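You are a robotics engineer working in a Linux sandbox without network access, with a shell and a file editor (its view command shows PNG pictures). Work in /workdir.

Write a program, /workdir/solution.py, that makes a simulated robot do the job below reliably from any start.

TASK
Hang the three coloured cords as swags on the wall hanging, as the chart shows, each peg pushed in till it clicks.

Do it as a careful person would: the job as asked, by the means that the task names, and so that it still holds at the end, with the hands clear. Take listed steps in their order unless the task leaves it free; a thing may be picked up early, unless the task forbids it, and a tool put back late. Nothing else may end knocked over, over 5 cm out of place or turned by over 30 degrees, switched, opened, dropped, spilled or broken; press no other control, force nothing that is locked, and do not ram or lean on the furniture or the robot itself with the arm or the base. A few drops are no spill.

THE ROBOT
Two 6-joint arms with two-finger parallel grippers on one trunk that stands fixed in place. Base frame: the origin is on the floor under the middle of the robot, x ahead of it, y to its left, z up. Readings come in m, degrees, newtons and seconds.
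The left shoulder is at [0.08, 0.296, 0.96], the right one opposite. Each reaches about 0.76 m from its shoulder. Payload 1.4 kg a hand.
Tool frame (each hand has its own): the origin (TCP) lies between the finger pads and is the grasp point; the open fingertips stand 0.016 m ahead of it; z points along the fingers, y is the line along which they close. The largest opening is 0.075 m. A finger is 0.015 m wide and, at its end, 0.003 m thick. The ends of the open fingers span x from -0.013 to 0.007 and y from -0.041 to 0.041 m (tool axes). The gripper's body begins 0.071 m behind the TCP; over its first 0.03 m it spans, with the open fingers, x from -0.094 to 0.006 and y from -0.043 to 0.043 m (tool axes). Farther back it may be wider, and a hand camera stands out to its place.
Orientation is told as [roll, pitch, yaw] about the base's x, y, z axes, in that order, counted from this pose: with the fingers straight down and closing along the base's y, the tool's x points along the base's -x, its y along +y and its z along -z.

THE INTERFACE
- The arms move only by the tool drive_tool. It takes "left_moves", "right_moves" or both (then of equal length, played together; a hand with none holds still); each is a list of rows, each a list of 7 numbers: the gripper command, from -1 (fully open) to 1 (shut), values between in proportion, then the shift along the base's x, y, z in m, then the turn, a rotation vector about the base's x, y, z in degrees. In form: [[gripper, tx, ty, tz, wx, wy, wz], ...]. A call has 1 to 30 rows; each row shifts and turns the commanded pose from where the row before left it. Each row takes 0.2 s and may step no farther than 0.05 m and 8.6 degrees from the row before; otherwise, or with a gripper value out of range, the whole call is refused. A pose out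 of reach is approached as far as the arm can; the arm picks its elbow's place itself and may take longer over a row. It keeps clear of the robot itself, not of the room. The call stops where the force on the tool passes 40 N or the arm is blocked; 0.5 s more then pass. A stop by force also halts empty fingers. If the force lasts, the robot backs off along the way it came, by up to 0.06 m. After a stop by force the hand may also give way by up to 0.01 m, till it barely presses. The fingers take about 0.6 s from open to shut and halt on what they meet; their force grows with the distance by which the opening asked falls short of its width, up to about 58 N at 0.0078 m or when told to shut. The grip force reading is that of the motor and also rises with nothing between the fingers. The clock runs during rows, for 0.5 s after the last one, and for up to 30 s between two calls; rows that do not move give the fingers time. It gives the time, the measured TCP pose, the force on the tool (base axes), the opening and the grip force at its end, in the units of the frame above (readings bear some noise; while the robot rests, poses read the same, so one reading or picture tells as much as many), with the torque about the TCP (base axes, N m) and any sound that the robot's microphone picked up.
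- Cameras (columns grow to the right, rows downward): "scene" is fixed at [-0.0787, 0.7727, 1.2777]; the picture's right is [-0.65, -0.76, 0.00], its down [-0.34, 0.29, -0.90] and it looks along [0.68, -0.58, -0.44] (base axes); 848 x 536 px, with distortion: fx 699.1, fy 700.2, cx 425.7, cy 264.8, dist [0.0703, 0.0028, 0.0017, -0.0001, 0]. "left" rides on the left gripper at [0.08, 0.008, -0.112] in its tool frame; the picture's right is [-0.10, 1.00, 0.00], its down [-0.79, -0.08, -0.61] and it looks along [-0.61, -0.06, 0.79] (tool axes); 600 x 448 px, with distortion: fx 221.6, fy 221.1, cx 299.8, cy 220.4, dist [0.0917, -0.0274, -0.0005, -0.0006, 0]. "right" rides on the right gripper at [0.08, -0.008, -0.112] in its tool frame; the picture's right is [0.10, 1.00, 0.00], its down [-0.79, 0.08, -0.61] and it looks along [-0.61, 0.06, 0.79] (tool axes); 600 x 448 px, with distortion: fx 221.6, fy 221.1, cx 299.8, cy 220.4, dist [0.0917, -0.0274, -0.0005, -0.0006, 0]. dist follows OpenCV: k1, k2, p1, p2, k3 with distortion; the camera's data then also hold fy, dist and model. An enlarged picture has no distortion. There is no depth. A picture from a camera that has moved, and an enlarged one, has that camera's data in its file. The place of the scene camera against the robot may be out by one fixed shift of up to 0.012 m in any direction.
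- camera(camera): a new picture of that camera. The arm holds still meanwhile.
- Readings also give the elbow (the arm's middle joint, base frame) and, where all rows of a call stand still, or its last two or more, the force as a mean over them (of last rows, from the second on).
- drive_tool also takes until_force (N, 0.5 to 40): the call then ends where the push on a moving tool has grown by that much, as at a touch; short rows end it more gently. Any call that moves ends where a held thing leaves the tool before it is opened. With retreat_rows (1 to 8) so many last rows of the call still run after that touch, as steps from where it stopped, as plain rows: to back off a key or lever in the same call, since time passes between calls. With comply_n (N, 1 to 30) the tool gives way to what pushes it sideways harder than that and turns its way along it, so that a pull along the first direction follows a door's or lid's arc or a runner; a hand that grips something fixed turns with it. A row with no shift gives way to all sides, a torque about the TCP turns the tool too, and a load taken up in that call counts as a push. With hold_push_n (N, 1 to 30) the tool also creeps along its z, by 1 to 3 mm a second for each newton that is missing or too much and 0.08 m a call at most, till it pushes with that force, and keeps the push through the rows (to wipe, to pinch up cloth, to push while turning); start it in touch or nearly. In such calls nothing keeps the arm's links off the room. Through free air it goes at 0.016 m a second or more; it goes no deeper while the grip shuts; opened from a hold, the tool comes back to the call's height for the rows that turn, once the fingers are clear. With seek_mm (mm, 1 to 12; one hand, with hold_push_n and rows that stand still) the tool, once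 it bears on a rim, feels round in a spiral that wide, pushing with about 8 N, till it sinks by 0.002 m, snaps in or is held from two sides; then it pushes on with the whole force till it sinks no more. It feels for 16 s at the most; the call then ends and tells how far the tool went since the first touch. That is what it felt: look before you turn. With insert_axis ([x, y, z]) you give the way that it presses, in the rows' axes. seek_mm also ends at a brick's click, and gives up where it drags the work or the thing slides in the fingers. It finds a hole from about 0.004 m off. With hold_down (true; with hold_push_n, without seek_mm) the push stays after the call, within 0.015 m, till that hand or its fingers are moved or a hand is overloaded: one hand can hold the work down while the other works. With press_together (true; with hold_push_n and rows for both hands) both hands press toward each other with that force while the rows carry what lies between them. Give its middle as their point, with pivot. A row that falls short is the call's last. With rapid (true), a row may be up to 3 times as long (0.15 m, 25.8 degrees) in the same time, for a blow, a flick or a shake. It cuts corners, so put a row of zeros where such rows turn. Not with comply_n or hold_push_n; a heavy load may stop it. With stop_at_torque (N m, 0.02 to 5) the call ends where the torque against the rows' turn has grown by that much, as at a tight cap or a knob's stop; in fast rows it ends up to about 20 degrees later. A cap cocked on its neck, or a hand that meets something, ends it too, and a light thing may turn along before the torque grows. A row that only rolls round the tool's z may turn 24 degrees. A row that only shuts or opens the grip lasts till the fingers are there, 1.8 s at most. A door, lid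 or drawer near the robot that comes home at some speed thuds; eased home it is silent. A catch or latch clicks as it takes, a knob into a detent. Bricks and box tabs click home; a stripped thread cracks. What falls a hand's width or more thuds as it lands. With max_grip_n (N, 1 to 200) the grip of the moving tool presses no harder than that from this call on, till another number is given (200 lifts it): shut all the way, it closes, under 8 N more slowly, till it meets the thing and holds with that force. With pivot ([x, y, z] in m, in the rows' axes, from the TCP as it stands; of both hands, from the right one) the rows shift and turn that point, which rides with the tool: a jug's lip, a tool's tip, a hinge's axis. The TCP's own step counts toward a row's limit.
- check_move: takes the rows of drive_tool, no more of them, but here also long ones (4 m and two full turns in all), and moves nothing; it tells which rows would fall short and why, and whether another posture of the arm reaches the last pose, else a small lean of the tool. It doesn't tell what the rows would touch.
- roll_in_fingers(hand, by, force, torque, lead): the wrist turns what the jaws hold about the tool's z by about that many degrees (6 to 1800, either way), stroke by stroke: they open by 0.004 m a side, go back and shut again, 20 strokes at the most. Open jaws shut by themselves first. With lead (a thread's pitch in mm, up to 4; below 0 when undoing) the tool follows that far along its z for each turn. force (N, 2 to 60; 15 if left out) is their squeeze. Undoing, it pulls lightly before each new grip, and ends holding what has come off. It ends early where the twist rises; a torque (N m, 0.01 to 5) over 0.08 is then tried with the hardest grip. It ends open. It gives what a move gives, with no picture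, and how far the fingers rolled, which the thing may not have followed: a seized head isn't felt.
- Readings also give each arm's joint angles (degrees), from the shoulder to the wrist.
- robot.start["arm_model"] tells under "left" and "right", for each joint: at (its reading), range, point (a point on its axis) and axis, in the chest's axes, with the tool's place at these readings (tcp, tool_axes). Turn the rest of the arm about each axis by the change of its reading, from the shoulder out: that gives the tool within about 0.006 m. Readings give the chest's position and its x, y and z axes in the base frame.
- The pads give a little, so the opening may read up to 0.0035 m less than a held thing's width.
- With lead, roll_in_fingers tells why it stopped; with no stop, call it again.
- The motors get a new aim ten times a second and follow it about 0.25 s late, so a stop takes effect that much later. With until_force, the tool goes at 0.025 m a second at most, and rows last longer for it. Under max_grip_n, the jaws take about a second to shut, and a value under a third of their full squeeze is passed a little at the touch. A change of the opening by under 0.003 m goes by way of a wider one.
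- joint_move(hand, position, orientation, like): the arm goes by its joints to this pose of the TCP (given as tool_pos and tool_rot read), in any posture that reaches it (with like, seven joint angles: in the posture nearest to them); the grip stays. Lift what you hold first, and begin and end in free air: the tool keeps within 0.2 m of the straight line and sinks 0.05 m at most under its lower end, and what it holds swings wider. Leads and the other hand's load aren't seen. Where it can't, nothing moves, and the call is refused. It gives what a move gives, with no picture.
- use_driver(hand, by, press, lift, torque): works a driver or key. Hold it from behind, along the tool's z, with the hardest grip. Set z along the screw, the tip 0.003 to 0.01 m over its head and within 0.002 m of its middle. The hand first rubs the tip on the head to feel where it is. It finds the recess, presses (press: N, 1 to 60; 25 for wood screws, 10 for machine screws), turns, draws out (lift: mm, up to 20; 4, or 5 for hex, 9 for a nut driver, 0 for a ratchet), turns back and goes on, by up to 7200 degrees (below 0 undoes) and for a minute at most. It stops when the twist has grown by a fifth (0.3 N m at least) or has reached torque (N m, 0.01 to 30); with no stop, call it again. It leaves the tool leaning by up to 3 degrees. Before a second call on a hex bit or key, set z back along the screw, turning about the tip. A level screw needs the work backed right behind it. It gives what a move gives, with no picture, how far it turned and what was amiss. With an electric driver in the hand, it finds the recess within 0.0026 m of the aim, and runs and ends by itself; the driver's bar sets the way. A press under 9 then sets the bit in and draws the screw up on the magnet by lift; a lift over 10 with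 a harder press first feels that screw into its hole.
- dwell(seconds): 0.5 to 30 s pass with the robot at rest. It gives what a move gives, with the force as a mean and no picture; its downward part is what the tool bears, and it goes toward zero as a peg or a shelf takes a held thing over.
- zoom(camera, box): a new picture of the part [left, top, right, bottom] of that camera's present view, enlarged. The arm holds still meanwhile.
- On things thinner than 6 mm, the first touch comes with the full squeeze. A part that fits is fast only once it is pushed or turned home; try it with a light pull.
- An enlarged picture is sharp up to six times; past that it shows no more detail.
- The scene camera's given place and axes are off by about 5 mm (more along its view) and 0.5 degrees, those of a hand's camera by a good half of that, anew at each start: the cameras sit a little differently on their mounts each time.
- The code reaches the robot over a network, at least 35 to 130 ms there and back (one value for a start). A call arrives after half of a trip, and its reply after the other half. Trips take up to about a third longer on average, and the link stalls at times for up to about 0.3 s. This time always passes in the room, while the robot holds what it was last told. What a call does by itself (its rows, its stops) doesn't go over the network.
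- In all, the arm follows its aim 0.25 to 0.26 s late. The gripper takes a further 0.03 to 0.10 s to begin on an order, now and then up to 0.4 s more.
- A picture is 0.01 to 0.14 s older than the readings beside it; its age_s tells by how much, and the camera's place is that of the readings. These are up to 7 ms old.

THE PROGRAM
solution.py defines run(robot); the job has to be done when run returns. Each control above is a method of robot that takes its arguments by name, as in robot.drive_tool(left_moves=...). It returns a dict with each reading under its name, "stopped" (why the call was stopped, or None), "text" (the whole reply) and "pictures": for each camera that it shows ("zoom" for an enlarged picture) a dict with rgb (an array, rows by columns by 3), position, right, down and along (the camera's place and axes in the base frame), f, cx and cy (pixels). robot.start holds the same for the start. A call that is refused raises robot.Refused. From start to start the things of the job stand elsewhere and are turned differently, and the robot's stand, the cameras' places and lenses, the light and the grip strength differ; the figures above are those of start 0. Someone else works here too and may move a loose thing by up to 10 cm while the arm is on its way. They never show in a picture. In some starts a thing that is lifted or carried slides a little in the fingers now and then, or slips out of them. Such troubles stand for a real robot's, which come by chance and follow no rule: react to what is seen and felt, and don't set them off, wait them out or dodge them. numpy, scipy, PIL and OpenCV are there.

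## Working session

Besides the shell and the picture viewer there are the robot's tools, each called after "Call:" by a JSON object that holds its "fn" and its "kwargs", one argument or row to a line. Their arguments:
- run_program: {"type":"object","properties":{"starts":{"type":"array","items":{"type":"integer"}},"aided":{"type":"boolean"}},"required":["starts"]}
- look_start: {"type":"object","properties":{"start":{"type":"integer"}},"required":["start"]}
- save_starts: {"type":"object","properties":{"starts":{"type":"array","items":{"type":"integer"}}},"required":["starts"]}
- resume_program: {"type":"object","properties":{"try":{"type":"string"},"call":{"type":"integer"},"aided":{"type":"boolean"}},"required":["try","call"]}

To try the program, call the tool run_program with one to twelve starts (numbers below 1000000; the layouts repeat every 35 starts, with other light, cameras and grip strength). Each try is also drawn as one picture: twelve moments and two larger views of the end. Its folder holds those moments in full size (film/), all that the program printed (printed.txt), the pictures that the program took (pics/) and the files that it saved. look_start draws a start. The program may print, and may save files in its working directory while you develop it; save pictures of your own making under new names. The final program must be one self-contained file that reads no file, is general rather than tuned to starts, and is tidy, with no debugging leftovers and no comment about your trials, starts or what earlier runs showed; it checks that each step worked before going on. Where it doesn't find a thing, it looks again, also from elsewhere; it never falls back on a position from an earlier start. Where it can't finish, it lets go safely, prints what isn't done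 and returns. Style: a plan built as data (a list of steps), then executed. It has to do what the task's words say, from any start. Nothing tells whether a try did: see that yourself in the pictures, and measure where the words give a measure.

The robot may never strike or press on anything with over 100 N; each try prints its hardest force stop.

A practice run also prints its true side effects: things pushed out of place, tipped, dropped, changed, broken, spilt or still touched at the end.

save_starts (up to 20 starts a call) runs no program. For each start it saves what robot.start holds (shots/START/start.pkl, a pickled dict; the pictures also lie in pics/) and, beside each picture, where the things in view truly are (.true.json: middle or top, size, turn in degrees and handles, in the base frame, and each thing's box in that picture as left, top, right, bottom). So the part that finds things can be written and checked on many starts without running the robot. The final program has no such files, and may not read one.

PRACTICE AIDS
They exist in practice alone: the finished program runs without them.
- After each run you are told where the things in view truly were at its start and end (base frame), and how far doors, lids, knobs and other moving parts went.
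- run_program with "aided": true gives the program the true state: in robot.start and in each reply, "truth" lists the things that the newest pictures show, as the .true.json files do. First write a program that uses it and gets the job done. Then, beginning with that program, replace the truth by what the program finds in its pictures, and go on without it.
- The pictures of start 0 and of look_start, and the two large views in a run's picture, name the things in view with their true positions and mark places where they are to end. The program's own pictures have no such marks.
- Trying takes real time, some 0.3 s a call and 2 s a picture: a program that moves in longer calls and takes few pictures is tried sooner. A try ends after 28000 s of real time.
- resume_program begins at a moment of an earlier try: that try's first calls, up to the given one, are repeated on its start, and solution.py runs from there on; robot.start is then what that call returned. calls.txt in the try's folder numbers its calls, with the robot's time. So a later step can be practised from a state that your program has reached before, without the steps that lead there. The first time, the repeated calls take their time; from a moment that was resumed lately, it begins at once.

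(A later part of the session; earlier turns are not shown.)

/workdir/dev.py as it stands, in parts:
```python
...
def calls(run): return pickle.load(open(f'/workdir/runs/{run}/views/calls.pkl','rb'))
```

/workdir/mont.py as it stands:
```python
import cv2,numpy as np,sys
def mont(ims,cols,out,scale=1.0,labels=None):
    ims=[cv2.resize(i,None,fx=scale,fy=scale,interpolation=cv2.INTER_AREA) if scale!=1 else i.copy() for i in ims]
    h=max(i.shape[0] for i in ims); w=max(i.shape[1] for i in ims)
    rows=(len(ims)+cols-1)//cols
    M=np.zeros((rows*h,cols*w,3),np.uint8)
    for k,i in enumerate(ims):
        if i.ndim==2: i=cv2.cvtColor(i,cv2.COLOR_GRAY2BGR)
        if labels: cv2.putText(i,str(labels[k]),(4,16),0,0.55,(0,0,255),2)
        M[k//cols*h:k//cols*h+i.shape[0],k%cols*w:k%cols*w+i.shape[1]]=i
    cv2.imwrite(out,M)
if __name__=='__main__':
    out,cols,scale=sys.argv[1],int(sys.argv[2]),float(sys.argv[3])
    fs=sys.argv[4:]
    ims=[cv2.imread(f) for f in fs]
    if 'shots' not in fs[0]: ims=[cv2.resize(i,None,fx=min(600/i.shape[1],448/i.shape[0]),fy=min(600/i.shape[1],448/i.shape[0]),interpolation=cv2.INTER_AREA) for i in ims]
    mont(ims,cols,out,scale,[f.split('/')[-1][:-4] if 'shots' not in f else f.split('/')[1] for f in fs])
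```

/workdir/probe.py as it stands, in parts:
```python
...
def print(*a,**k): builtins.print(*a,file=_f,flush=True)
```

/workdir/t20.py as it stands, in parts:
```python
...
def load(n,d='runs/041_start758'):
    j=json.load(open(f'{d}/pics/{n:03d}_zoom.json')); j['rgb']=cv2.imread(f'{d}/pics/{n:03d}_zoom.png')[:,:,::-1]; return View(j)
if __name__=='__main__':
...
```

```bash
cd /workdir && python3 mont.py /tmp/m1.png 4 0.5 $(ls runs/053_start863/pics/*.png | tail -8) $(ls runs/053_start810/pics/*.png | tail -8) && python3 -c "
from PIL import Image; print(Image.open('/tmp/m1.png').size)"; grep -n "^def \|^class \|    def " src/i_job.py
```

```text
(1200, 896)
23:def note(*_):
27:def grip_on(peg, grip=WORKING_GRIPS[0]):
35:def hold_of(grip):
40:def room_ahead(held, lean=LEANS[0]):
46:def bringing(held, goal):
54:def presenting(held, hole, depth, aside=0.0, above=0.0):
59:def inward(cord, number):
64:def moves_over(staged, cord):
73:class Job:
81:    def __init__(self, robot):
91:    def workers(self):
94:    def free_holes(self, cord):
97:    def hole_for(self, cord, seen):
104:    def best_lean(self, arm, held, number):
117:    def tail_place(self, cord, first):
123:    def laying_way(self, cord, first):
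131:    def effort(self, arm, tool):
143:    def hole_effort(self, arm, cord, number, grip, second):
154:    def tail_effort(self, cord, first):
163:    def mover(self, cord, *numbers):
168:    def staging_effort(self, staged, cord):
180:    def choose(self, cord, ends):
194:    def take_peg(self, cord):
208:    def grip(self, arm, cord, peg, grip):
232:    def feels_peg(arm, leeway=0.0):
235:    def shut_on(self, arm, peg, leeway=0.0):
243:    def pinch(self, arm, cord, tool):
253:    def check_hold(self, arm):
271:    def resting_places(self, cord, peg, number):
286:    def distance(peg, place):
289:    def handy_places(self, cord, peg, number):
303:    def plan_shift(self, cord, ends):
320:    def rearrange(self, cord, arm, number, peg, place, spot, grip):
342:    def fetching_way(self, cord, first, trail, share):
364:    def fetch_end(self, cord):
391:    def carry_cord(self, arm, cord, number, lean):
412:    def carry_end(self, arm, number, lean):
421:    def line_up(self, arm, hole, lean):
439:    def tip_in(arm, hole):
443:    def feed(self, arm, hole):
455:    def bear(self, arm, hole, force):
461:    def push(self, arm, hole, forces, enough=np.inf):
477:    def push_home(self, arm, hole, lean):
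489:    def grip_further_back(self, arm, lean):
502:    def seat(self, arm, cord, number, lean):
521:    def pull_out(self, arm, hole):
533:    def draw_out(self, arm, cord, number, grip):
558:    def move_over(self, cord, spare, own):
568:    def let_go(self, arm, away=0.0):
575:    def put_down(self, arm):
594:    def recover(self):
605:    def choose_holes(self, cord):
614:    def hang_end(self, cord):
638:    def finish_cord(self, cord):
650:    def check_swags(self):
665:    def clear_hands(self):
675:def build_plan(job):
686:def carry_out(job, step):
698:def report(job, plan, failed):
704:def run(robot):
```

View /tmp/m1.png

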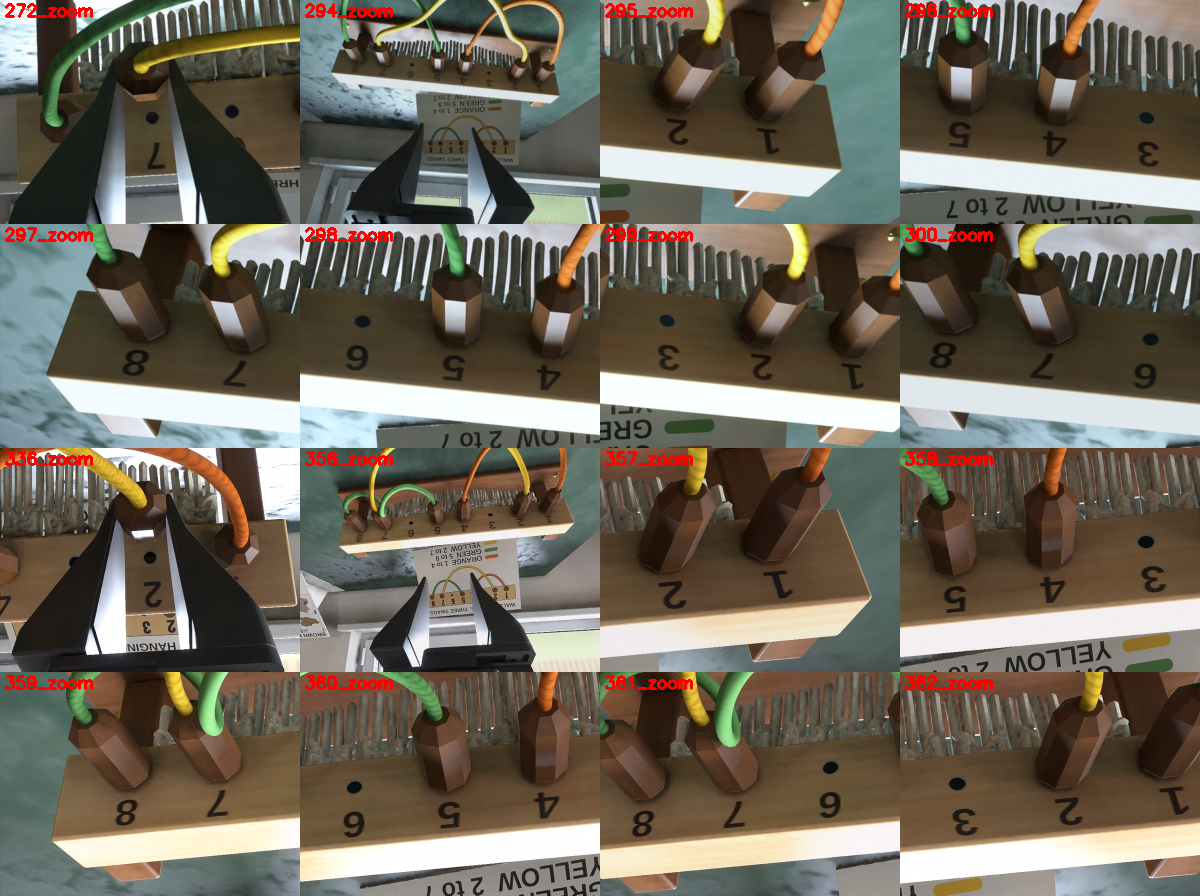

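```bash
cd /workdir && sed -n 194,270p src/i_job.py; sed -n 590,720p src/i_job.py; awk 'NR>=100 && NR<=175' runs/053_start762/calls.txt | tr '\n' ';'; ls runs/053_start762/pics/*.png | xargs -n1 basename | tr '\n' ' ' | sed 's/_zoom.png//g'
```

```text
    def take_peg(self, cord):
        """Grips a loose peg of the cord from behind. Returns the arm and the hole that it is for."""
        for _ in range(4):
            ends = [(seen, self.hole_for(cord, seen)) for seen in self.bench.search(cord.colour)]
            effort, arm, number, peg, grip = self.choose(cord, ends)
            note("way", round(effort, 2), arm.side, number, self.bench.stand.local(peg.p), round(peg.yaw / DEG), round(grip.pitch / DEG))
            if np.isfinite(effort):
                self.tried.update([(arm, number), (number, grip.behind)])
                self.grip(arm, cord, peg, grip)
                self.check_hold(arm)
                return arm, number
            self.rearrange(cord, *self.plan_shift(cord, ends))
        raise Setback(f"no {cord.colour} peg lies so that it can be taken")

    def grip(self, arm, cord, peg, grip):
        """Comes down on the peg, looking at it again on the way, and shuts the fingers on its head."""
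        bench = self.bench
        arm.opening = NARROW if grip.roll else OPEN
        bench.travel(arm, grip_on(peg, grip).shifted(HOVER))
        peg = bench.examine(arm.look(peg.p, 3), peg, cord.colour, 0.008, (0, 25, -25))
        if peg is None:
            raise Setback(f"the {cord.colour} peg is no longer where it was seen")
        for _ in range(3):
            tool = grip_on(peg, grip)
            arm.land(tool, 0.1 if bench.clearance(tool) > 0.012 else 0.025)
            note("landed", arm.pose.p - tool.p, arm.force / 1000)
            arm.settle(tool)
            view = arm.look(peg.p, 5)
            peg = (bench.examine(view, peg, None, 0.003)
                   or bench.examine(view, peg, cord.colour, 0.008, (0, 20, -20)) or peg)
            ahead, aside, above = (arm.pose.p - grip_on(peg, grip).p) @ turn(peg.yaw * UP)
            note("grip miss", np.array([ahead, aside, above]), arm.force / 1000)
            if -0.004 < ahead < max(0.003, room_ahead(hold_of(grip)) - 0.002) and np.hypot(aside, above) < 0.0055:
                break
        self.shut_on(arm, peg, 0.03 * abs(np.sin(grip.about)))
        arm.glide(arm.pose.shifted(0.03 * UP), speed=0.08)

    @staticmethod
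    def feels_peg(arm, leeway=0.0):
        return -0.0035 < arm.width - 2 * PEG.RADIUS < 0.0035 + leeway

    def shut_on(self, arm, peg, leeway=0.0):
        arm.held = None
        arm.set_opening(0.0)
        if not self.feels_peg(arm, leeway):
            raise Setback("the fingers did not get the peg")
        arm.held = arm.pose.inverse() @ peg
        arm.held.p[1] = 0

    def pinch(self, arm, cord, tool):
        """Takes hold of the cord itself."""
        arm.opening = OPEN
        self.bench.travel(arm, tool.shifted(HOVER))
        arm.land(tool.shifted(-0.006 * UP), 0.04)
        arm.set_opening(0.0)
        note("pinch", arm.width, arm.force / 1000)
        if not 0.002 < arm.width < 0.009:
            raise Setback(f"the fingers did not get the {cord.colour} cord")

    def check_hold(self, arm):
        """Looks how the peg sits in the fingers. It may be partly hidden if it is where it is felt to be."""
        guess = arm.pose @ arm.held
        view, fits = arm.look(guess.p, 6), []
        for wider in (1, 2.5):
            doubt = spread(guess.R, (0.004 * wider, 0.0015, 0.003 * wider), guess.R, np.array([3, 6, 2]) * wider * DEG)
            fits.append(PEG.fit(view, guess, doubt, held=True))
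            if fits[-1][1] > PEG_QUALITY:
                break
        peg, quality = fits[-1] if fits[-1][1] > PEG_QUALITY else fits[0]
        if quality < (HIDDEN_QUALITY if self.feels_peg(arm) else PEG_QUALITY):
            raise Setback("the peg does not show between the fingers")
        arm.held = arm.pose.inverse() @ peg
        if room_ahead(arm.held) < -0.009:
            raise Setback("the peg sits too deep in the fingers")

    # ---- moving a peg that lies badly

                    arm.glide(arm.pose.shifted(-0.03 * stand.R[:, 0]), speed=0.03)
                arm.land(tool)
                return

    def recover(self):
        """Frees the hands, so that a step can begin afresh."""
        for arm in self.bench.arms.values():
            is_low = self.bench.stand and arm.pose.p[2] < self.bench.stand.p[2] - 0.06
            actions = [self.put_down] if arm.held and arm.width > 0.002 else []
            for action in actions + ([self.let_go] if arm.opening == 0 or is_low else []):
                with suppress(Setback, self.bench.robot.Refused):
                    action(arm)

    # ---- the steps

    def choose_holes(self, cord):
        """Where no hand has room for the cord before its own holes, it is first hung loosely in spare ones."""
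        if all(self.tail_effort(cord, first) > 0.85 * NO_ROOM for first in cord.holes):
            taken = [*self.bench.seated, *(number for other in CHART if other != cord for number in other.holes)]
            free = [number for number in range(1, len(HOLES) + 1) if number not in taken]
            pairs = [pair for pair in combinations(free, 2) if np.ptp(pair) <= np.ptp(cord.holes)]
            self.staged[cord] = min([cord] + [cord._replace(holes=pair) for pair in pairs],
                                    key=lambda staged: self.staging_effort(staged, cord))

    def hang_end(self, cord):
        """Takes a loose peg to its hole. A second end that twice could not be taken is first laid out anew."""
        cord = self.staged[cord]
        if not self.free_holes(cord):
            return
        if len(self.free_holes(cord)) == 1 and self.tried[cord] >= 2:
            del self.tried[cord]
            self.fetch_end(cord)
        self.tried[cord] += 1
        arm, number = self.take_peg(cord)
        del self.tried[cord]
        lean = self.best_lean(arm, arm.held, number)[1]
        if lean is None:
            raise Setback("the peg sits askew in the fingers")
        try:
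            if len(self.free_holes(cord)) == 2:
                self.carry_cord(arm, cord, number, lean)
            else:
                self.carry_end(arm, number, lean)
            self.seat(arm, cord, number, lean)
        finally:
            self.bench.hints[cord.colour] = arm.pose.p - 0.04 * self.bench.stand.R[:, 0]
        self.bench.hints[cord.colour] = self.bench.stand.world(self.tail_place(cord, number).p)

    def finish_cord(self, cord):
        """Hangs any end that is still loose, and moves the pegs in spare holes over to their own."""
        for _ in cord.holes:
            self.hang_end(cord)
        for spare, own in moves_over(self.staged[cord], cord):
            try:
                self.move_over(cord, spare, own)
            finally:
                if own in self.bench.seated:
                    holes = tuple(own if number == spare else number for number in self.staged[cord].holes)
                    self.staged[cord] = cord._replace(holes=holes)

    def check_swags(self):
        """Looks at every peg in its hole, and hangs an end again that has come out."""
        bench = self.bench
        arm = min(self.workers(), key=lambda arm: length(arm.chain.points[0] - bench.stand.p))
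        if bench.face_stand(arm, bench.stand, slope=45 * DEG) is None:
            raise Setback("no hand gets a view of the swags")
        for number, colour in list(bench.seated.items()):
            hole = bench.hole(number)
            view = arm.look(hole.p, 5)
            if find_hole(view, hole) and not bench.examine(view, hole @ Pose([-PEG.SHOULDER, 0, 0]), colour):
                del bench.seated[number]
                self.clicked.discard(number)
        for cord in CHART:
            self.finish_cord(cord)

    def clear_hands(self):
        for arm in self.bench.arms.values():
            self.bench.park(arm)


# ---------------------------------------------------------------- the plan

Step = namedtuple("Step", "name action arguments tries")


def build_plan(job):
    plan = [Step("find the wall hanging", job.bench.find_stand, (), 2)]
    plan += [Step(f"calibrate the {side} arm", job.bench.calibrate, (side,), 2) for side in job.bench.arms]
    for cord in CHART:
        plan += [Step(f"choose holes for the {cord.colour} cord", job.choose_holes, (cord,), 1),
                 Step(f"hang the first end of the {cord.colour} cord", job.hang_end, (cord,), 4),
                 Step(f"hang the second end of the {cord.colour} cord", job.hang_end, (cord,), 4),
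                 Step(f"finish the {cord.colour} cord", job.finish_cord, (cord,), 6)]
    return plan + [Step("check the swags", job.check_swags, (), 4), Step("clear the hands", job.clear_hands, (), 2)]


def carry_out(job, step):
    """Returns whether the step has worked within its tries."""
    for _ in range(step.tries):
        try:
            step.action(*step.arguments)
            return True
        except (Setback, job.bench.robot.Refused) as trouble:
            print(f"{step.name}: {trouble}")
            job.recover()
    return False


def report(job, plan, failed):
    undone = [f"the {cord.colour} peg is not in hole {number}" for cord in CHART for number in job.free_holes(cord)]
    undone += [f"could not {step.name}" for step in failed if step in (plan[0], plan[-1])]
    print("Not done: " + "; ".join(undone) if undone else "All three swags hang, and every peg has clicked.")


def run(robot):
    job = Job(robot)
    plan, failed = build_plan(job), []
    for step in plan:
        if not carry_out(job, step):
            failed.append(step)
        if job.bench.stand is None:
            break
    report(job, plan, failed)
100 142.4 s zoom;101 144.7 s drive_tool;102 144.7 s zoom;103 144.9 s zoom;104 145.1 s zoom;105 153.0 s drive_tool;106 155.3 s drive_tool;107 157.3 s drive_tool;108 158.4 s drive_tool;109 161.2 s drive_tool;110 162.3 s drive_tool;111 164.3 s drive_tool;112 165.2 s drive_tool;113 166.8 s drive_tool;114 168.8 s drive_tool;115 168.9 s zoom;116 169.1 s zoom;117 170.5 s zoom;118 173.2 s drive_tool;119 173.3 s zoom;120 175.6 s drive_tool;121 175.7 s zoom;122 175.8 s zoom;123 176.1 s zoom;124 179.0 s drive_tool;125 179.1 s zoom;126 180.8 s drive_tool;127 182.8 s drive_tool;128 183.9 s drive_tool;129 185.1 s drive_tool;130 185.1 s zoom;131 186.3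 s drive_tool;132 187.9 s drive_tool;133 187.9 s zoom;134 192.3 s drive_tool;135 198.2 s drive_tool;136 203.3 s drive_tool;137 204.5 s drive_tool;138 205.6 s drive_tool;139 205.7 s zoom;140 205.9 s zoom;141 207.4 s drive_tool;142 208.8 s drive_tool;143 209.9 s drive_tool;144 211.1 s drive_tool;145 212.2 s drive_tool;146 213.4 s drive_tool;147 214.5 s drive_tool;148 215.7 s drive_tool;149 216.8 s drive_tool;150 218.0 s drive_tool;151 219.6 s drive_tool;152 220.9 s drive_tool;153 222.2 s drive_tool;154 224.6 s drive_tool;155 226.9 s drive_tool;156 229.3 s drive_tool;157 230.7 s drive_tool;158 231.9 s drive_tool;159 233.8 s drive_tool;160 236.2 s drive_tool;161 236.2 s zoom;162 236.4 s zoom;163 239.2 s drive_tool;164 239.3 s zoom;165 241.0 s drive_tool;166 243.0 s drive_tool;167 244.2 s drive_tool;168 245.3 s drive_tool;169 245.3 s zoom;170 246.5 s drive_tool;171 248.1 s drive_tool;172 248.1 s zoom;173 252.6 s drive_tool;174 253.9 s drive_tool;175 255.1 s drive_tool;000_left.png 000_right.png 000_scene.png 003 006 008 010 013 017 020 022 024 028 029 030 033 037 041 050 051 076 077 079 083 086 091 092 116 120 121 122 124 125 126 139 140 141 144 146 147 148 150 156 159 167 168 191 192 195 200 203 208 209 212 213 231 232 257 258 277 278 297 298 317 318 340 341 343 344 345 349 353 356 363 364 367 368 389 390 392 395 399 403 404 425 426 427 428 429 430 431 
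```

View /workdir/runs/053_start762/film.png

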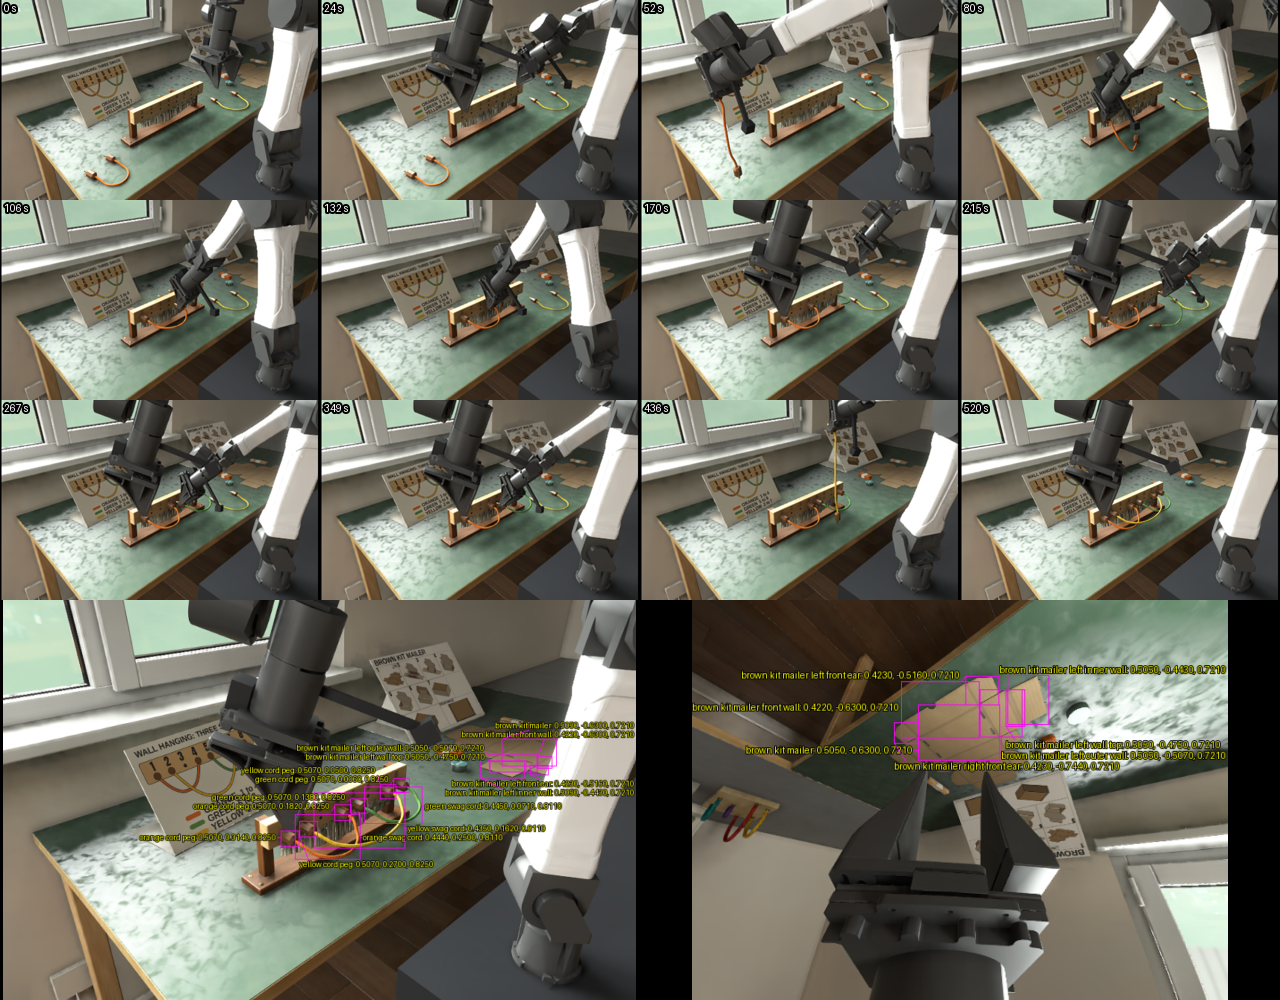

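```bash
cd /workdir && P=runs/053_start762/pics; python3 mont.py /tmp/m2.png 4 0.5 $(for n in 120 121 122 124 125 126 139 140 141 144 146 147 148 150 156 159; do echo $P/${n}_zoom.png; done); awk 'NR>=175 && NR<=300' runs/053_start762/calls.txt | grep zoom | tr '\n' ';'
```

```text
176 255.1 s zoom;177 255.3 s zoom;180 257.8 s zoom;181 258.1 s zoom;198 278.2 s zoom;199 278.4 s zoom;222 310.6 s zoom;223 310.8 s zoom;240 331.0 s zoom;241 331.2 s zoom;259 352.7 s zoom;260 352.9 s zoom;278 374.3 s zoom;279 374.5 s zoom;300 405.3 s zoom;
```

View /tmp/m2.png

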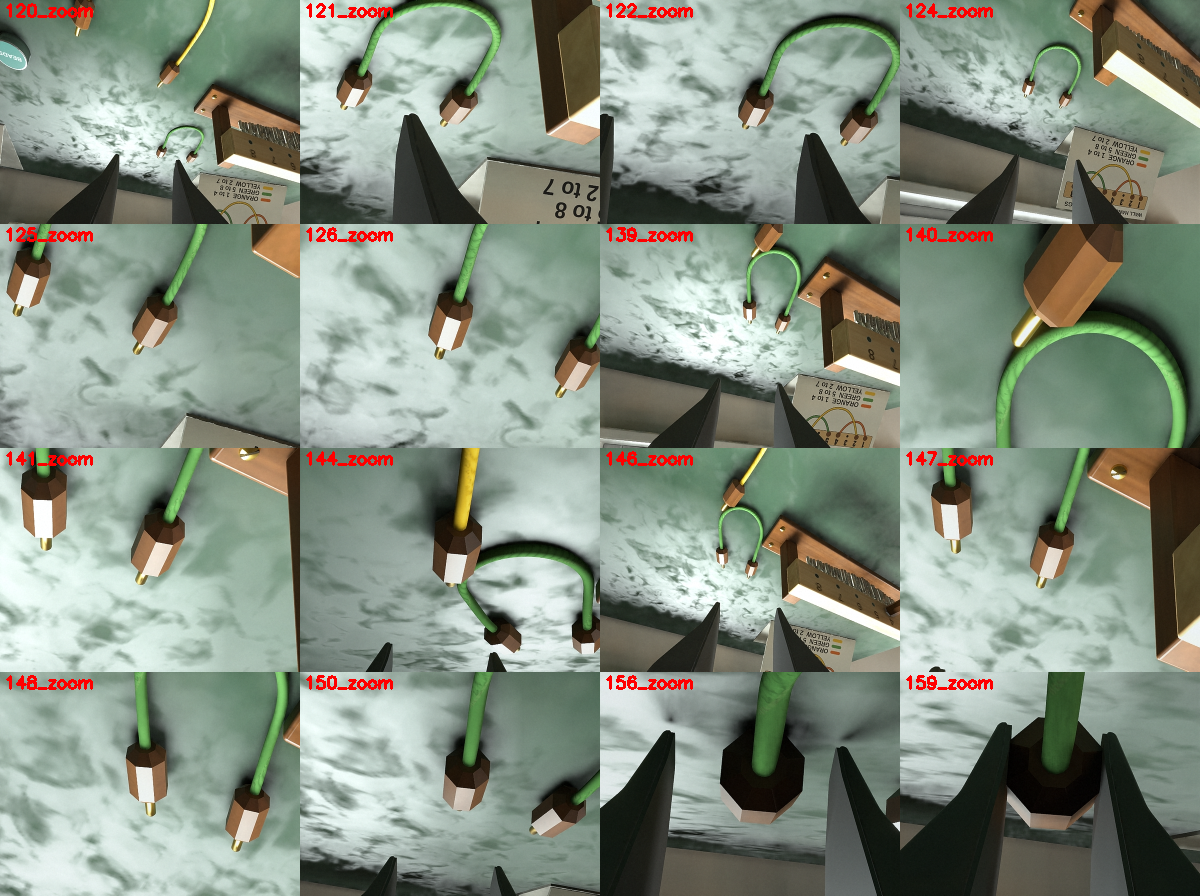

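```bash
cd /workdir && P=runs/053_start762/pics; python3 mont.py /tmp/m3.png 4 0.5 $(for n in 203 208 209 212 213 231 232 257 258 277 278 297 298 317 318 340; do echo $P/${n}_zoom.png; done); sed -n 1,72p src/i_job.py; sed -n 385,592p src/i_job.py
```

```text
# ---------------------------------------------------------------- handling

Cord = namedtuple("Cord", "colour holes length")
CHART = (Cord("orange", (1, 4), 0.2), Cord("green", (5, 8), 0.2), Cord("yellow", (2, 7), 0.3))

HOVER = 0.055 * UP
NO_ROOM = 4.0

# A way to hold a peg: how far the fingers lean forward, how far behind its middle,
# how far the hand is turned about the vertical, and how far it is rolled about the peg's axis.
Grip = namedtuple("Grip", "pitch behind about roll", defaults=(0.0095, 0.0, 0.0))
WORKING_GRIPS = (Grip(40 * DEG), Grip(44 * DEG), Grip(47 * DEG), Grip(43 * DEG, 0.016),
                 Grip(31 * DEG, 0.014), Grip(22 * DEG, 0.0175), Grip(15 * DEG, 0.0195))
SHIFTING_GRIPS = [Grip(pitch * DEG, about=about * DEG)
                  for pitch, about in product((-20, 0, 20, 38, 47), (0, 180, 20, -20, 35, -35, 50, -50))]
LEANS = [Pose((0, 0, 0), turn([roll * DEG, 0, 0])) for roll in (0, 20, -20, 40, -40)]
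# Places of the pin's tip (depth, aside, above) that a hand has to reach to serve a hole.
AMPLE_WAY = ((-0.03, 0, 0.02), (-0.014, 0, -0.02), (0.03, 0, 0))
CRAMPED_WAY = ((-0.014, 0, 0.02), (-0.014, 0, -0.012), (0.03, 0, 0))
FINGER_FRONTS = 1e-3 * np.vstack([np.linspace((-5, y, 15.5), (-55, y, -35), 60) for y in (-15, 15)])


def note(*_):
    pass


def grip_on(peg, grip=WORKING_GRIPS[0]):
    """The tool's pose with its pads beside a lying peg's head and its fingertips just over the table."""
    frame = Pose.level(peg.p, peg.yaw).turned(grip.roll, peg.dip if grip.roll else 0.0)
    tool = frame @ Pose([-grip.behind, 0, 0], hand_axes(grip.about, grip.pitch)) @ Pose([0, 0, -0.008])
    lowest = tool.world(FINGER_OUTLINE)[:, 2].min() - abs(tool.R[2, 1]) * NARROW / 2
    return tool.shifted((peg.p[2] - PEG.RADIUS + 0.003 * (not grip.roll) - lowest) * frame.R[:, 2] / frame.R[2, 2])


def hold_of(grip):
    """The peg's pose in the tool's axes that this grip should give."""
    return grip_on(Pose((0, 0, 0)), grip).inverse()


def room_ahead(held, lean=LEANS[0]):
    """How far the fingers stay from the bar when a peg that is held so is home."""
    front = bringing(held, lean).world(FINGER_FRONTS)
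    return PEG.SHOULDER - front[front[:, 2] < BAR_TOP, 0].max(initial=PEG.REAR)


def bringing(held, goal):
    """The tool's pose that puts the held peg's middle and axis at the goal's, with the jaws along the goal's y."""
    along = held.R[:, 0]
    up = unit(np.cross(along, [0, 1, 0]))
    up *= -np.sign(up[2])
    return goal @ Pose(held.p, np.column_stack([along, np.cross(up, along), up])).inverse()


def presenting(held, hole, depth, aside=0.0, above=0.0):
    """The tool's pose with the held peg's tip so deep in the hole."""
    return bringing(held, hole @ Pose([depth - PEG.TIP, aside, above]))


def inward(cord, number):
    """Whether the cord's other hole lies to the left (1) or to the right (-1) of this one."""
    return np.sign(2 * number - sum(cord.holes))


def moves_over(staged, cord):
    """The moves (from, to) that take its pegs to their own holes without crossing or stretching the cord."""
    for first, second in ((0, 1), (1, 0)):
        if 0 < (second - first) * (staged.holes[second] - cord.holes[first]) <= np.ptp(cord.holes):
            moves = [(staged.holes[end], cord.holes[end]) for end in (first, second)]
            return [(spare, own) for spare, own in moves if spare != own]
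    return []


                self.bench.hints[cord.colour] = self.bench.stand.world(self.tail_place(cord, first).p)
                return
        raise Setback(f"the {cord.colour} cord hangs where no hand gets at it")

    # ---- carrying

    def carry_cord(self, arm, cord, number, lean):
        """Lifts the cord clear, takes it round the hanging's end and lays its other peg ready."""
        stand = self.bench.stand
        over, *down = self.laying_way(cord, number)
        peg, end = stand.inverse() @ arm.pose @ arm.held, stand.inverse() @ over
        past = np.sign(peg.p[1]) * max(abs(peg.p[1]), FOOT_END + 0.06) if peg.p[0] > -0.02 else peg.p[1]
        way = []
        for place in stand.world([(peg.p[0], past, end.p[2]), (end.p[0], past, end.p[2])]):
            askew = wrapped(arm.bearing(place) - over.yaw)
            easier = turn((askew - np.clip(askew, -30 * DEG, 30 * DEG)) * UP)
            way.append(arm.drawn_in(bringing(arm.held, Pose(place, easier @ over.R))))
        way.append(arm.drawn_in(bringing(arm.held, over)))
        along_the_front = way[1].line_to(way[2], 7)
        if not arm.reaches(*along_the_front, spare=0):
            # The arm's own shoulder is in the way, so the cord swings wide of it, high over the bar.
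            way[1:2] = [arm.drawn_in(pose.shifted(0.12 * UP)) for pose in along_the_front]
        arm.glide(self.bench.raised(arm, arm.pose, 0.06), way[0], speed=0.1, easing=5)
        arm.glide(*way[1:], speed=0.1, easing=6)
        at_the_hole = presenting(arm.held, self.bench.hole(number) @ lean, -0.02)
        arm.glide(*(bringing(arm.held, pose) for pose in down), at_the_hole, speed=0.07, easing=3)

    def carry_end(self, arm, number, lean):
        """Lifts the second peg over the swags to its hole."""
        hole, peg = self.bench.hole(number), arm.pose @ arm.held
        lifted = Pose.level([*peg.p[:2], hole.p[2] + 0.02], peg.yaw + wrapped(hole.yaw - peg.yaw) / 2)
        over_the_hole = presenting(arm.held, hole @ lean, -0.03, 0, 0.02)
        arm.glide(arm.drawn_in(bringing(arm.held, lifted)), over_the_hole, speed=0.1)

    # ---- pushing in

    def line_up(self, arm, hole, lean):
        """Holds the peg just under its hole, where the camera sees both. Returns the hole's pose."""
        seen = None
        for aside, above in ((0, -0.015), (0, -0.024), (0.009, -0.02), (-0.009, -0.02), (0, -0.015)):
            tool = presenting(arm.held, hole @ lean, -0.014, *((0, -0.012) if seen else (aside, above)))
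            arm.glide(tool, speed=0.1)
            arm.settle(tool, rounds=1)
            self.check_hold(arm)
            seen = find_hole(arm.look(hole.p, 3), hole)
            note("hole", seen and hole.local(seen.p))
            hole = seen or hole
            if seen and abs(self.tip_in(arm, hole @ lean)[1]) < 0.003:
                break
        if seen is None:
            raise Setback("the hole is not to be seen")
        return hole

    @staticmethod
    def tip_in(arm, hole):
        """The tip of the held peg in the hole's axes."""
        return hole.local((arm.pose @ arm.held).world([PEG.TIP, 0, 0]))

    def feed(self, arm, hole):
        """Starts the pin in the hole by small steps, till it meets something."""
        arm.glide(presenting(arm.held, hole, -0.014), speed=0.05)
        arm.glide(presenting(arm.held, hole, -0.01), speed=0.02)
        trace = []
        for due in self.tip_in(arm, hole)[0] + 0.003 * np.arange(1, 9):
            arm.nudge(hole.R @ [0.003, *np.clip(-0.5 * self.tip_in(arm, hole)[1:], -0.002, 0.002)])
            trace.append(self.tip_in(arm, hole))
            if not due - 0.004 < self.tip_in(arm, hole)[0] < 0.007:
                break
        note("feed", *trace)

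    def bear(self, arm, hole, force):
        """Pushes the peg along the hole with that force, or pulls it. Returns whether the robot has stopped."""
        depth = min(self.tip_in(arm, hole)[0], self.HOME + 0.004) + (0.002 if force > 0 else -0.003)
        return arm.press(presenting(arm.held, hole, depth), arm.held.world([PEG.TIP, 0, 0]), force * hole.R[:, 0],
                         0.15 * (abs(force) > 8))

    def push(self, arm, hole, forces, enough=np.inf):
        """Pushes with one force after another till the peg clicks. Returns how deep the pin has got."""
        clicks, depth = arm.clicks, self.tip_in(arm, hole)[0]
        trace = []
        for force in forces:
            before, had_clicked = depth, arm.clicks > clicks
            stopped = self.bear(arm, hole, force)
            depth = self.tip_in(arm, hole)[0]
            trace += [force, round(depth * 1000, 1), "*" * (arm.clicks > clicks)]
            on_the_rim = force > 5 and depth < min(before + 0.0012, 0.005)
            if stopped or had_clicked or on_the_rim or depth > enough:
                break
        self.bear(arm, hole, 0)
        note("push", *trace, "relaxed", self.tip_in(arm, hole))
        return self.tip_in(arm, hole)[0]

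    def push_home(self, arm, hole, lean):
        """Pushes till the click. A pin that is started but gets no farther is left to the hole for a new hold."""
        clicks = arm.clicks
        for holds_left in (2, 1, 0):
            room = room_ahead(arm.held, lean)
            note("room", round(room, 4))
            depth = self.push(arm, hole, self.FIRM if room > -0.001 else self.LIGHT)
            if arm.clicks > clicks or depth < (0.004 if room < 0.002 else 0.008) or not holds_left:
                return depth
            self.grip_further_back(arm, lean)
            hole = hole @ Pose(self.tip_in(arm, hole) * [0, 1, 1])

    def grip_further_back(self, arm, lean):
        peg = arm.pose @ arm.held
        for tilt in (6, 3, 0):
            tool = arm.pose.turned(dip=-tilt * DEG)
            tool = tool.shifted(min(0, room_ahead(tool.inverse() @ peg, lean) - 0.005) * peg.R[:, 0])
            if arm.reaches(tool):
                break
        arm.set_opening(AJAR)
        arm.glide(tool, speed=0.02)
        arm.settle(tool)
        self.shut_on(arm, peg)
        self.check_hold(arm)

    def seat(self, arm, cord, number, lean):
        """Pushes the held peg in till it clicks; in a spare hole it is left loose."""
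        hole, clicks = self.bench.hole(number), arm.clicks
        spare = all(number not in one.holes for one in CHART if one.colour == cord.colour)
        for aside, above in ((0, 0), (0, 0), (0, 0.002), (0, -0.002), (0.002, 0), (-0.002, 0)):
            hole = self.line_up(arm, hole, lean)
            aim = hole @ lean @ Pose([0, aside, above])
            self.feed(arm, aim)
            depth = self.push(arm, aim, self.LIGHT, 0.013) if spare else self.push_home(arm, aim, lean)
            if arm.clicks > clicks:
                self.clicked.add(number)
            if number in self.clicked or (spare and depth > 0.006):
                self.bench.seated[number] = cord.colour
                self.let_go(arm, aim.R @ [-0.02, 0, 0.03])
                return
            hole = hole @ Pose([np.clip(depth + 0.002, -0.006, 0.003), 0, 0])
            self.pull_out(arm, aim)
        raise Setback(f"the {cord.colour} peg does not go into hole {number}")

    def pull_out(self, arm, hole):
        """Draws the pin back from the hole, with no more force than a loose peg needs."""
        for force in (3, 3, 5, 5, 7, 9, 9):
            if self.tip_in(arm, hole)[0] > -0.002:
                self.bear(arm, hole, -force)
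                note("pull", force, self.tip_in(arm, hole))
        if self.tip_in(arm, hole)[0] > 0.002:
            self.bear(arm, hole, 0)
            arm.held = None
            raise Setback("the peg sticks in the hole")
        arm.glide(presenting(arm.held, hole, -0.014), speed=0.03)

    def draw_out(self, arm, cord, number, grip):
        """Grips the peg that waits loose in a spare hole, and pulls it out."""
        if number in self.clicked:
            raise Setback(f"the {cord.colour} peg has locked in hole {number}")
        bench, hold = self.bench, hold_of(grip)
        hole = bench.hole(number) @ self.best_lean(arm, hold, number)[1]
        peg = hole @ Pose([-0.012, 0, 0])
        arm.opening = NARROW
        bench.travel(arm, bringing(hold, peg @ Pose(0.045 * UP)))
        for above in (0.025, 0.0, 0.0):
            view = arm.look(peg.p, 4)
            seen = bench.examine(view, peg, cord.colour)
            if seen is None and above:
                if find_hole(view, hole):
                    del bench.seated[number]
                raise Setback(f"the {cord.colour} peg does not show in hole {number}")
            peg = Pose((seen or peg).p, hole.R)
            tool = bringing(hold, peg @ Pose(above * UP))
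            arm.glide(tool, speed=0.03)
            arm.settle(tool)
            note("at the waiting peg", hole.local(peg.p), tool.local(arm.pose.p))
        self.shut_on(arm, peg)
        self.pull_out(arm, arm.pose @ arm.held @ Pose([0.012, 0, 0]))
        del bench.seated[number]

    def move_over(self, cord, spare, own):
        _, arm, grip = self.mover(cord, spare, own)
        note("move over", spare, own, round(grip.pitch / DEG))
        self.draw_out(arm, cord, spare, grip)
        lean = self.best_lean(arm, hold_of(grip), own)[1]
        over = 0.03 * UP * any((number - spare) * (own - number) > 0 for number in self.bench.seated)
        arm.glide(arm.pose.shifted(over), presenting(arm.held, self.bench.hole(own) @ lean, -0.012).shifted(over),
                  speed=0.05)
        self.seat(arm, cord, own, lean)

    def let_go(self, arm, away=0.0):
        arm.held = None
        arm.set_opening(max(AJAR, arm.width + 0.008))
        arm.glide(arm.pose.shifted(away), arm.pose.shifted(away + HOVER), speed=0.1)

    # ---- after a setback

    def put_down(self, arm):
        """Lays the held peg on the table, as near as may be to where it is."""
        stand = self.bench.stand
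        peg = stand.inverse() @ arm.pose @ arm.held
        spots = [peg.p[:2]] if abs(peg.p[1]) > FOOT_END + 0.02 or peg.p[2] < TABLE + 0.06 else []
        spots += [(-0.11, peg.p[1] * share) for share in ((0, 0.5, 1) if len(self.bench.seated) == 5 else (0.8, 1))]
        spots += [(0.05, np.sign(peg.p[1]) * (FOOT_END + 0.09))] if peg.p[2] > 0.08 else []
        for spot, keeps_yaw in product(spots, (True, False)):
            at = self.bench.on_table(*spot)
            place = Pose.level(at, stand.yaw + peg.yaw if keeps_yaw else arm.bearing(at))
            tool = bringing(arm.held, place)
            if not 0.66 < -tool.R[2, 2]:
                tool = grip_on(place).shifted(0.005 * UP)
            if np.isfinite(self.effort(arm, tool)):
                if peg.p[2] > -0.03 and -0.06 < peg.p[0] < 0:
                    arm.glide(arm.pose.shifted(-0.03 * stand.R[:, 0]), speed=0.03)
                arm.land(tool)
                return
```

View /tmp/m3.png

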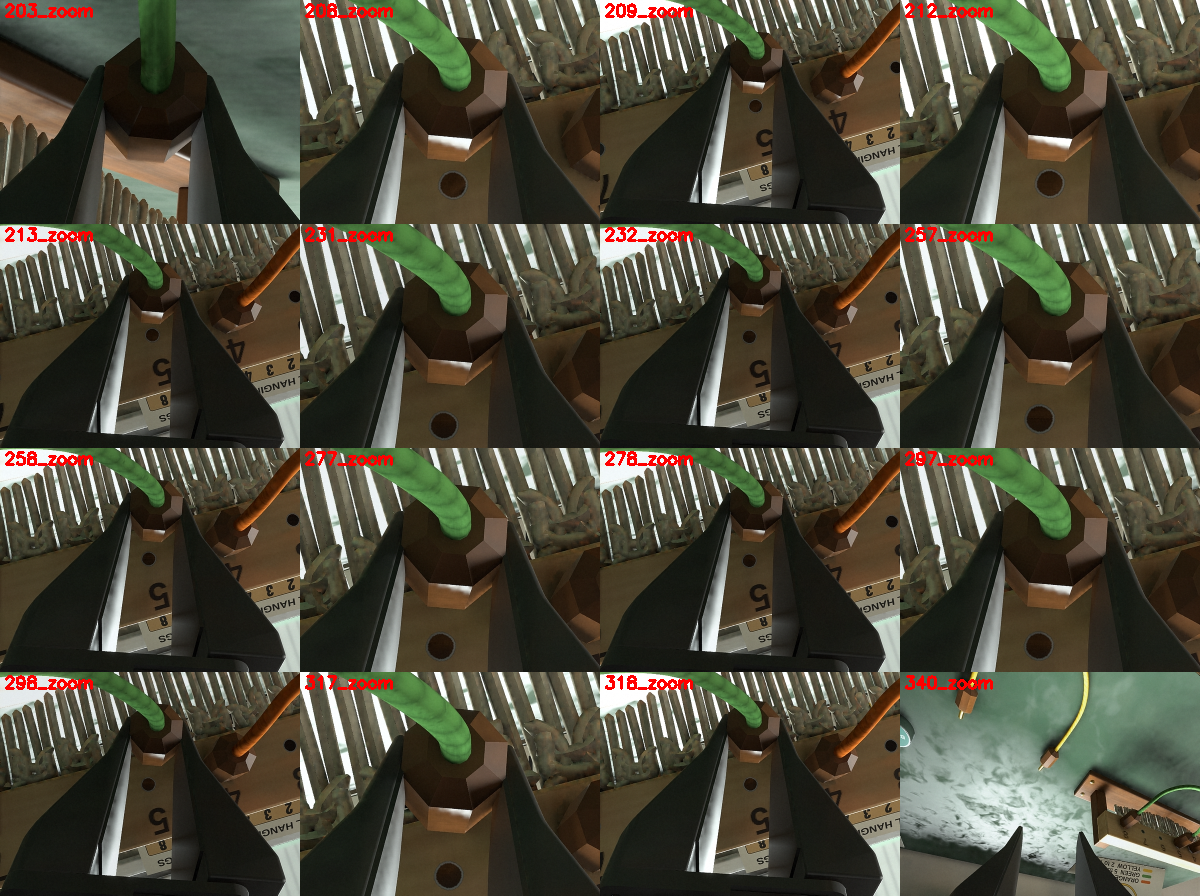

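```bash
cd /workdir && cat > attempts.py <<'E'
import sys,glob
for d in sorted(sum((glob.glob(f'runs/{p}_*') for p in sys.argv[1:]),[])):
    runs=[];n=0
    for l in open(d+'/calls.txt'):
        if 'drive_tool' in l: n+=1
        else:
            if n>=13: runs.append(n)
            n=0
    print(d,len(runs),runs)
E
python3 attempts.py 053 048 041; cat stub_full.py; cat sub.py; cat build.py
```

```text
runs/041_start1025 9 [16, 17, 18, 17, 19, 18, 16, 18, 18]
runs/041_start1060 9 [16, 18, 18, 17, 19, 19, 15, 18, 19]
runs/041_start740 6 [19, 19, 19, 18, 18, 18]
runs/041_start741 6 [19, 18, 17, 19, 20, 18]
runs/041_start750 6 [20, 19, 20, 18, 18, 18]
runs/041_start758 6 [20, 19, 18, 17, 17, 19]
runs/041_start766 6 [17, 18, 20, 19, 17, 17]
runs/041_start767 6 [18, 19, 17, 17, 19, 17]
runs/041_start768 6 [18, 18, 16, 20, 20, 19]
runs/041_start769 6 [17, 18, 19, 19, 18, 18]
runs/048_start1095 9 [16, 17, 18, 17, 17, 17, 15, 16, 18]
runs/048_start1130 9 [16, 16, 18, 17, 19, 19, 16, 19, 19]
runs/048_start736 6 [19, 19, 19, 18, 20, 17]
runs/048_start742 6 [18, 18, 19, 19, 17, 18]
runs/048_start747 6 [19, 18, 18, 17, 18, 18]
runs/048_start749 7 [16, 17, 17, 18, 17, 18, 18]
runs/048_start775 6 [18, 18, 16, 17, 17, 18]
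runs/048_start785 6 [20, 19, 19, 18, 18, 18]
runs/048_start793 6 [18, 19, 15, 16, 16, 20]
runs/048_start828 6 [20, 19, 18, 16, 17, 19]
runs/053_start1165 9 [15, 15, 18, 21, 16, 17, 14, 15, 18]
runs/053_start1200 9 [16, 18, 18, 16, 19, 19, 15, 19, 18]
runs/053_start737 6 [18, 19, 18, 20, 18, 18]
runs/053_start738 6 [20, 19, 20, 18, 18, 19]
runs/053_start743 6 [19, 18, 18, 19, 19, 19]
runs/053_start754 8 [19, 20, 20, 14, 14, 18, 19, 19]
runs/053_start759 6 [17, 19, 19, 18, 17, 18]
runs/053_start762 11 [19, 19, 20, 16, 22, 16, 17, 17, 20, 19, 19]
runs/053_start764 6 [20, 21, 18, 18, 20, 18]
runs/053_start810 7 [19, 17, 18, 23, 19, 21, 18]
runs/053_start820 6 [20, 19, 17, 17, 16, 18]
runs/053_start863 6 [19, 18, 19, 17, 17, 19]
import sys; sys.path.insert(0,'/workdir')
import lib, traceback
from spy import *
def run(robot):
    robot=Spy(robot); hook(lib,robot)
    try: lib.run(robot)
    except Exception: log('!! CRASH',traceback.format_exc()); print('CRASH')
def sub(f,a,b):
    f='/workdir/src/'+f+'.py' if '/' not in f and not f.endswith('.py') else f
    s=open(f).read(); assert s.count(a)==1,(f,a,s.count(a)); open(f,'w').write(s.replace(a,b))
def cut(f,a,b,new):
    f='/workdir/src/'+f+'.py'; s=open(f).read(); i=s.index(a); j=s.index(b,i) if b else len(s); open(f,'w').write(s[:i]+new+s[j:])
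import glob,sys
s='\n\n'.join(open(f).read() for f in sorted(glob.glob('/workdir/src/*.py')))
open('/workdir/lib.py','w').write(s)
import os; os.system('python3 /workdir/lint.py')
```

```bash
cd /workdir && python3 build.py && cat spy.py && cp stub_full.py solution.py
```

```text
"""development only: logs"""
import numpy as np, builtins, pickle, os, time
np.set_printoptions(precision=4,suppress=True,linewidth=200)
_f=open('log.txt','a')
def log(*a): builtins.print(*a,file=_f,flush=True)
def mm(v): return np.round(np.asarray(v)*1000,1).tolist()
def dg(v): return np.round(np.degrees(v),1).tolist()
class Spy:
    def __init__(s,r): s.r=r; s.start=r.start; s.Refused=r.Refused; s.n=0; s.truth=r.start.get('truth',[]); s.clock=0
    def __getattr__(s,k):
        def f(**a):
            s.n+=1; r=getattr(s.r,k)(**a); s.clock=r.get('clock',s.clock)
            if k in('zoom','camera'): s.truth=r.get('truth',[])
            else:
                ex=[l for l in r['text'].split('\n') if not l.startswith(('left_','right_','chest','clock','left joints','right joints','stops so far'))]
                if ex: log('   !!',s.n,k,ex)
            return r
        return f
    def pegs(s,c): return [(t['centre'],t['yaw']+90,t['tilt']) for t in s.truth if t['name']==c+' cord peg']
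def hook(lib,robot):
    """wrap the library's functions so that each logs, and keep the views"""
    os.makedirs('views',exist_ok=True); t0=time.time()
    def P(p): return None if p is None else (mm(p.p),dg([p.yaw,np.arcsin(p.R[2,0])]))
    def wrap(owner,name,after):
        f=getattr(owner,name)
        def g(*a,**k):
            r=f(*a,**k)
            try: after(r,*a,**k)
            except Exception as e: log('hook error',name,repr(e))
            return r
        setattr(owner,name,g)
    calls=[]
    def keep(kind,v,*a):
        calls.append((kind,getattr(v,'n',0),a)); pickle.dump(calls,open('views/calls.pkl','wb'))
    def look(v,arm,at,zoom):
        import cv2
        v.n=robot.n; cv2.imwrite(f'views/{v.n:03d}.png',v.rgb[:,:,::-1].astype(np.uint8))
        pickle.dump(dict(p=v.camera.p,R=v.camera.R,f=v.f,c=v.centre,truth=robot.truth,side=arm.side,zoom=zoom,at=at),open(f'views/{v.n:03d}.pkl','wb'))
    wrap(lib.Arm,'look',look)
    wrap(lib,'find_hole_row',lambda r,v:(log(v.n,'row',r[1],P(r[0])),keep('row',v,r)))
    wrap(lib,'fit_stand',lambda r,v,p,*a,**k:(log(v.n,'stand',r[0] and (mm(p.local(r[0].p)),dg(lib.turn_between(p.R,r[0].R)@p.R)),''.join(map(str,r[1]))),keep('stand',v,r,p)))
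    wrap(lib,'fit_fingers',lambda r,v,t,w:(log(v.n,'fingers',mm(t.local(r[0].p)),round(r[1],2)),keep('fingers',v,r,t,w)))
    def fit(r,s,v,p,d,held=False):
        T=[t for t in robot.truth if 'peg' in t['name']]; e=''
        if T: t=min(T,key=lambda t:np.linalg.norm(t['centre']-r[0].p)); e=('truth',t['name'][0],mm(r[0].p-t['centre']),t['yaw']+90,t['tilt'])
        (log if held or r[1]>0.4 else lambda *a:0)(v.n,'held' if held else 'peg',P(r[0]),'moved',mm(p.local(r[0].p)),dg(lib.turn_between(p.R,r[0].R)@p.R),'q',round(r[1],2),lib.Bench.colour_behind(v,r[0]),*e); keep('peg',v,r,p,d,held)
    wrap(lib.PegShape,'fit',fit)
    wrap(lib.TableMap,'likely_pegs',lambda r,t:(log(t.view.n,'likely',[((c or '-')[0],*np.rint(p.p[:2]*1000).astype(int).tolist()) for c,p in r]),keep('likely',t.view,r,t.corner,len(t.brown))))
    wrap(lib,'trace_cord',lambda r,V,c,p,f:keep('trace',V[-1],[v.n for v in V],c,p,f))
    wrap(lib.Bench,'calibrate',lambda r,b,side:log('calibrated',side,b.arms[side].calibrated,dg(b.arms[side].bias),P(b.stand),'t',robot.clock,round(time.time()-t0)))
    lib.note=lambda *a:log('  ',robot.n,f'{robot.clock:.0f}s',*[mm(x) if isinstance(x,np.ndarray) else x for x in a])
    lib.print=lambda *a:(log('   !! PRINT',robot.n,*a),builtins.print(str(a[0])[:110]))
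    co=lib.carry_out
    def dump(j,s):
        class P_(pickle.Pickler):
            def persistent_id(self,o): return 'robot' if o is robot else None
        if 'cord' in s.name or 'check' in s.name:
            if not os.path.exists(f'state_{robot.n}.pkl'):
              with open(f'state_{robot.n}.pkl','wb') as f: P_(f).dump((j.bench,s.name,j.staged))
    lib.carry_out=lambda j,s:(log('=====' if 'end of' in s.name else '--',s.name,robot.n),dump(j,s),co(j,s))[2]
    return wrap
```

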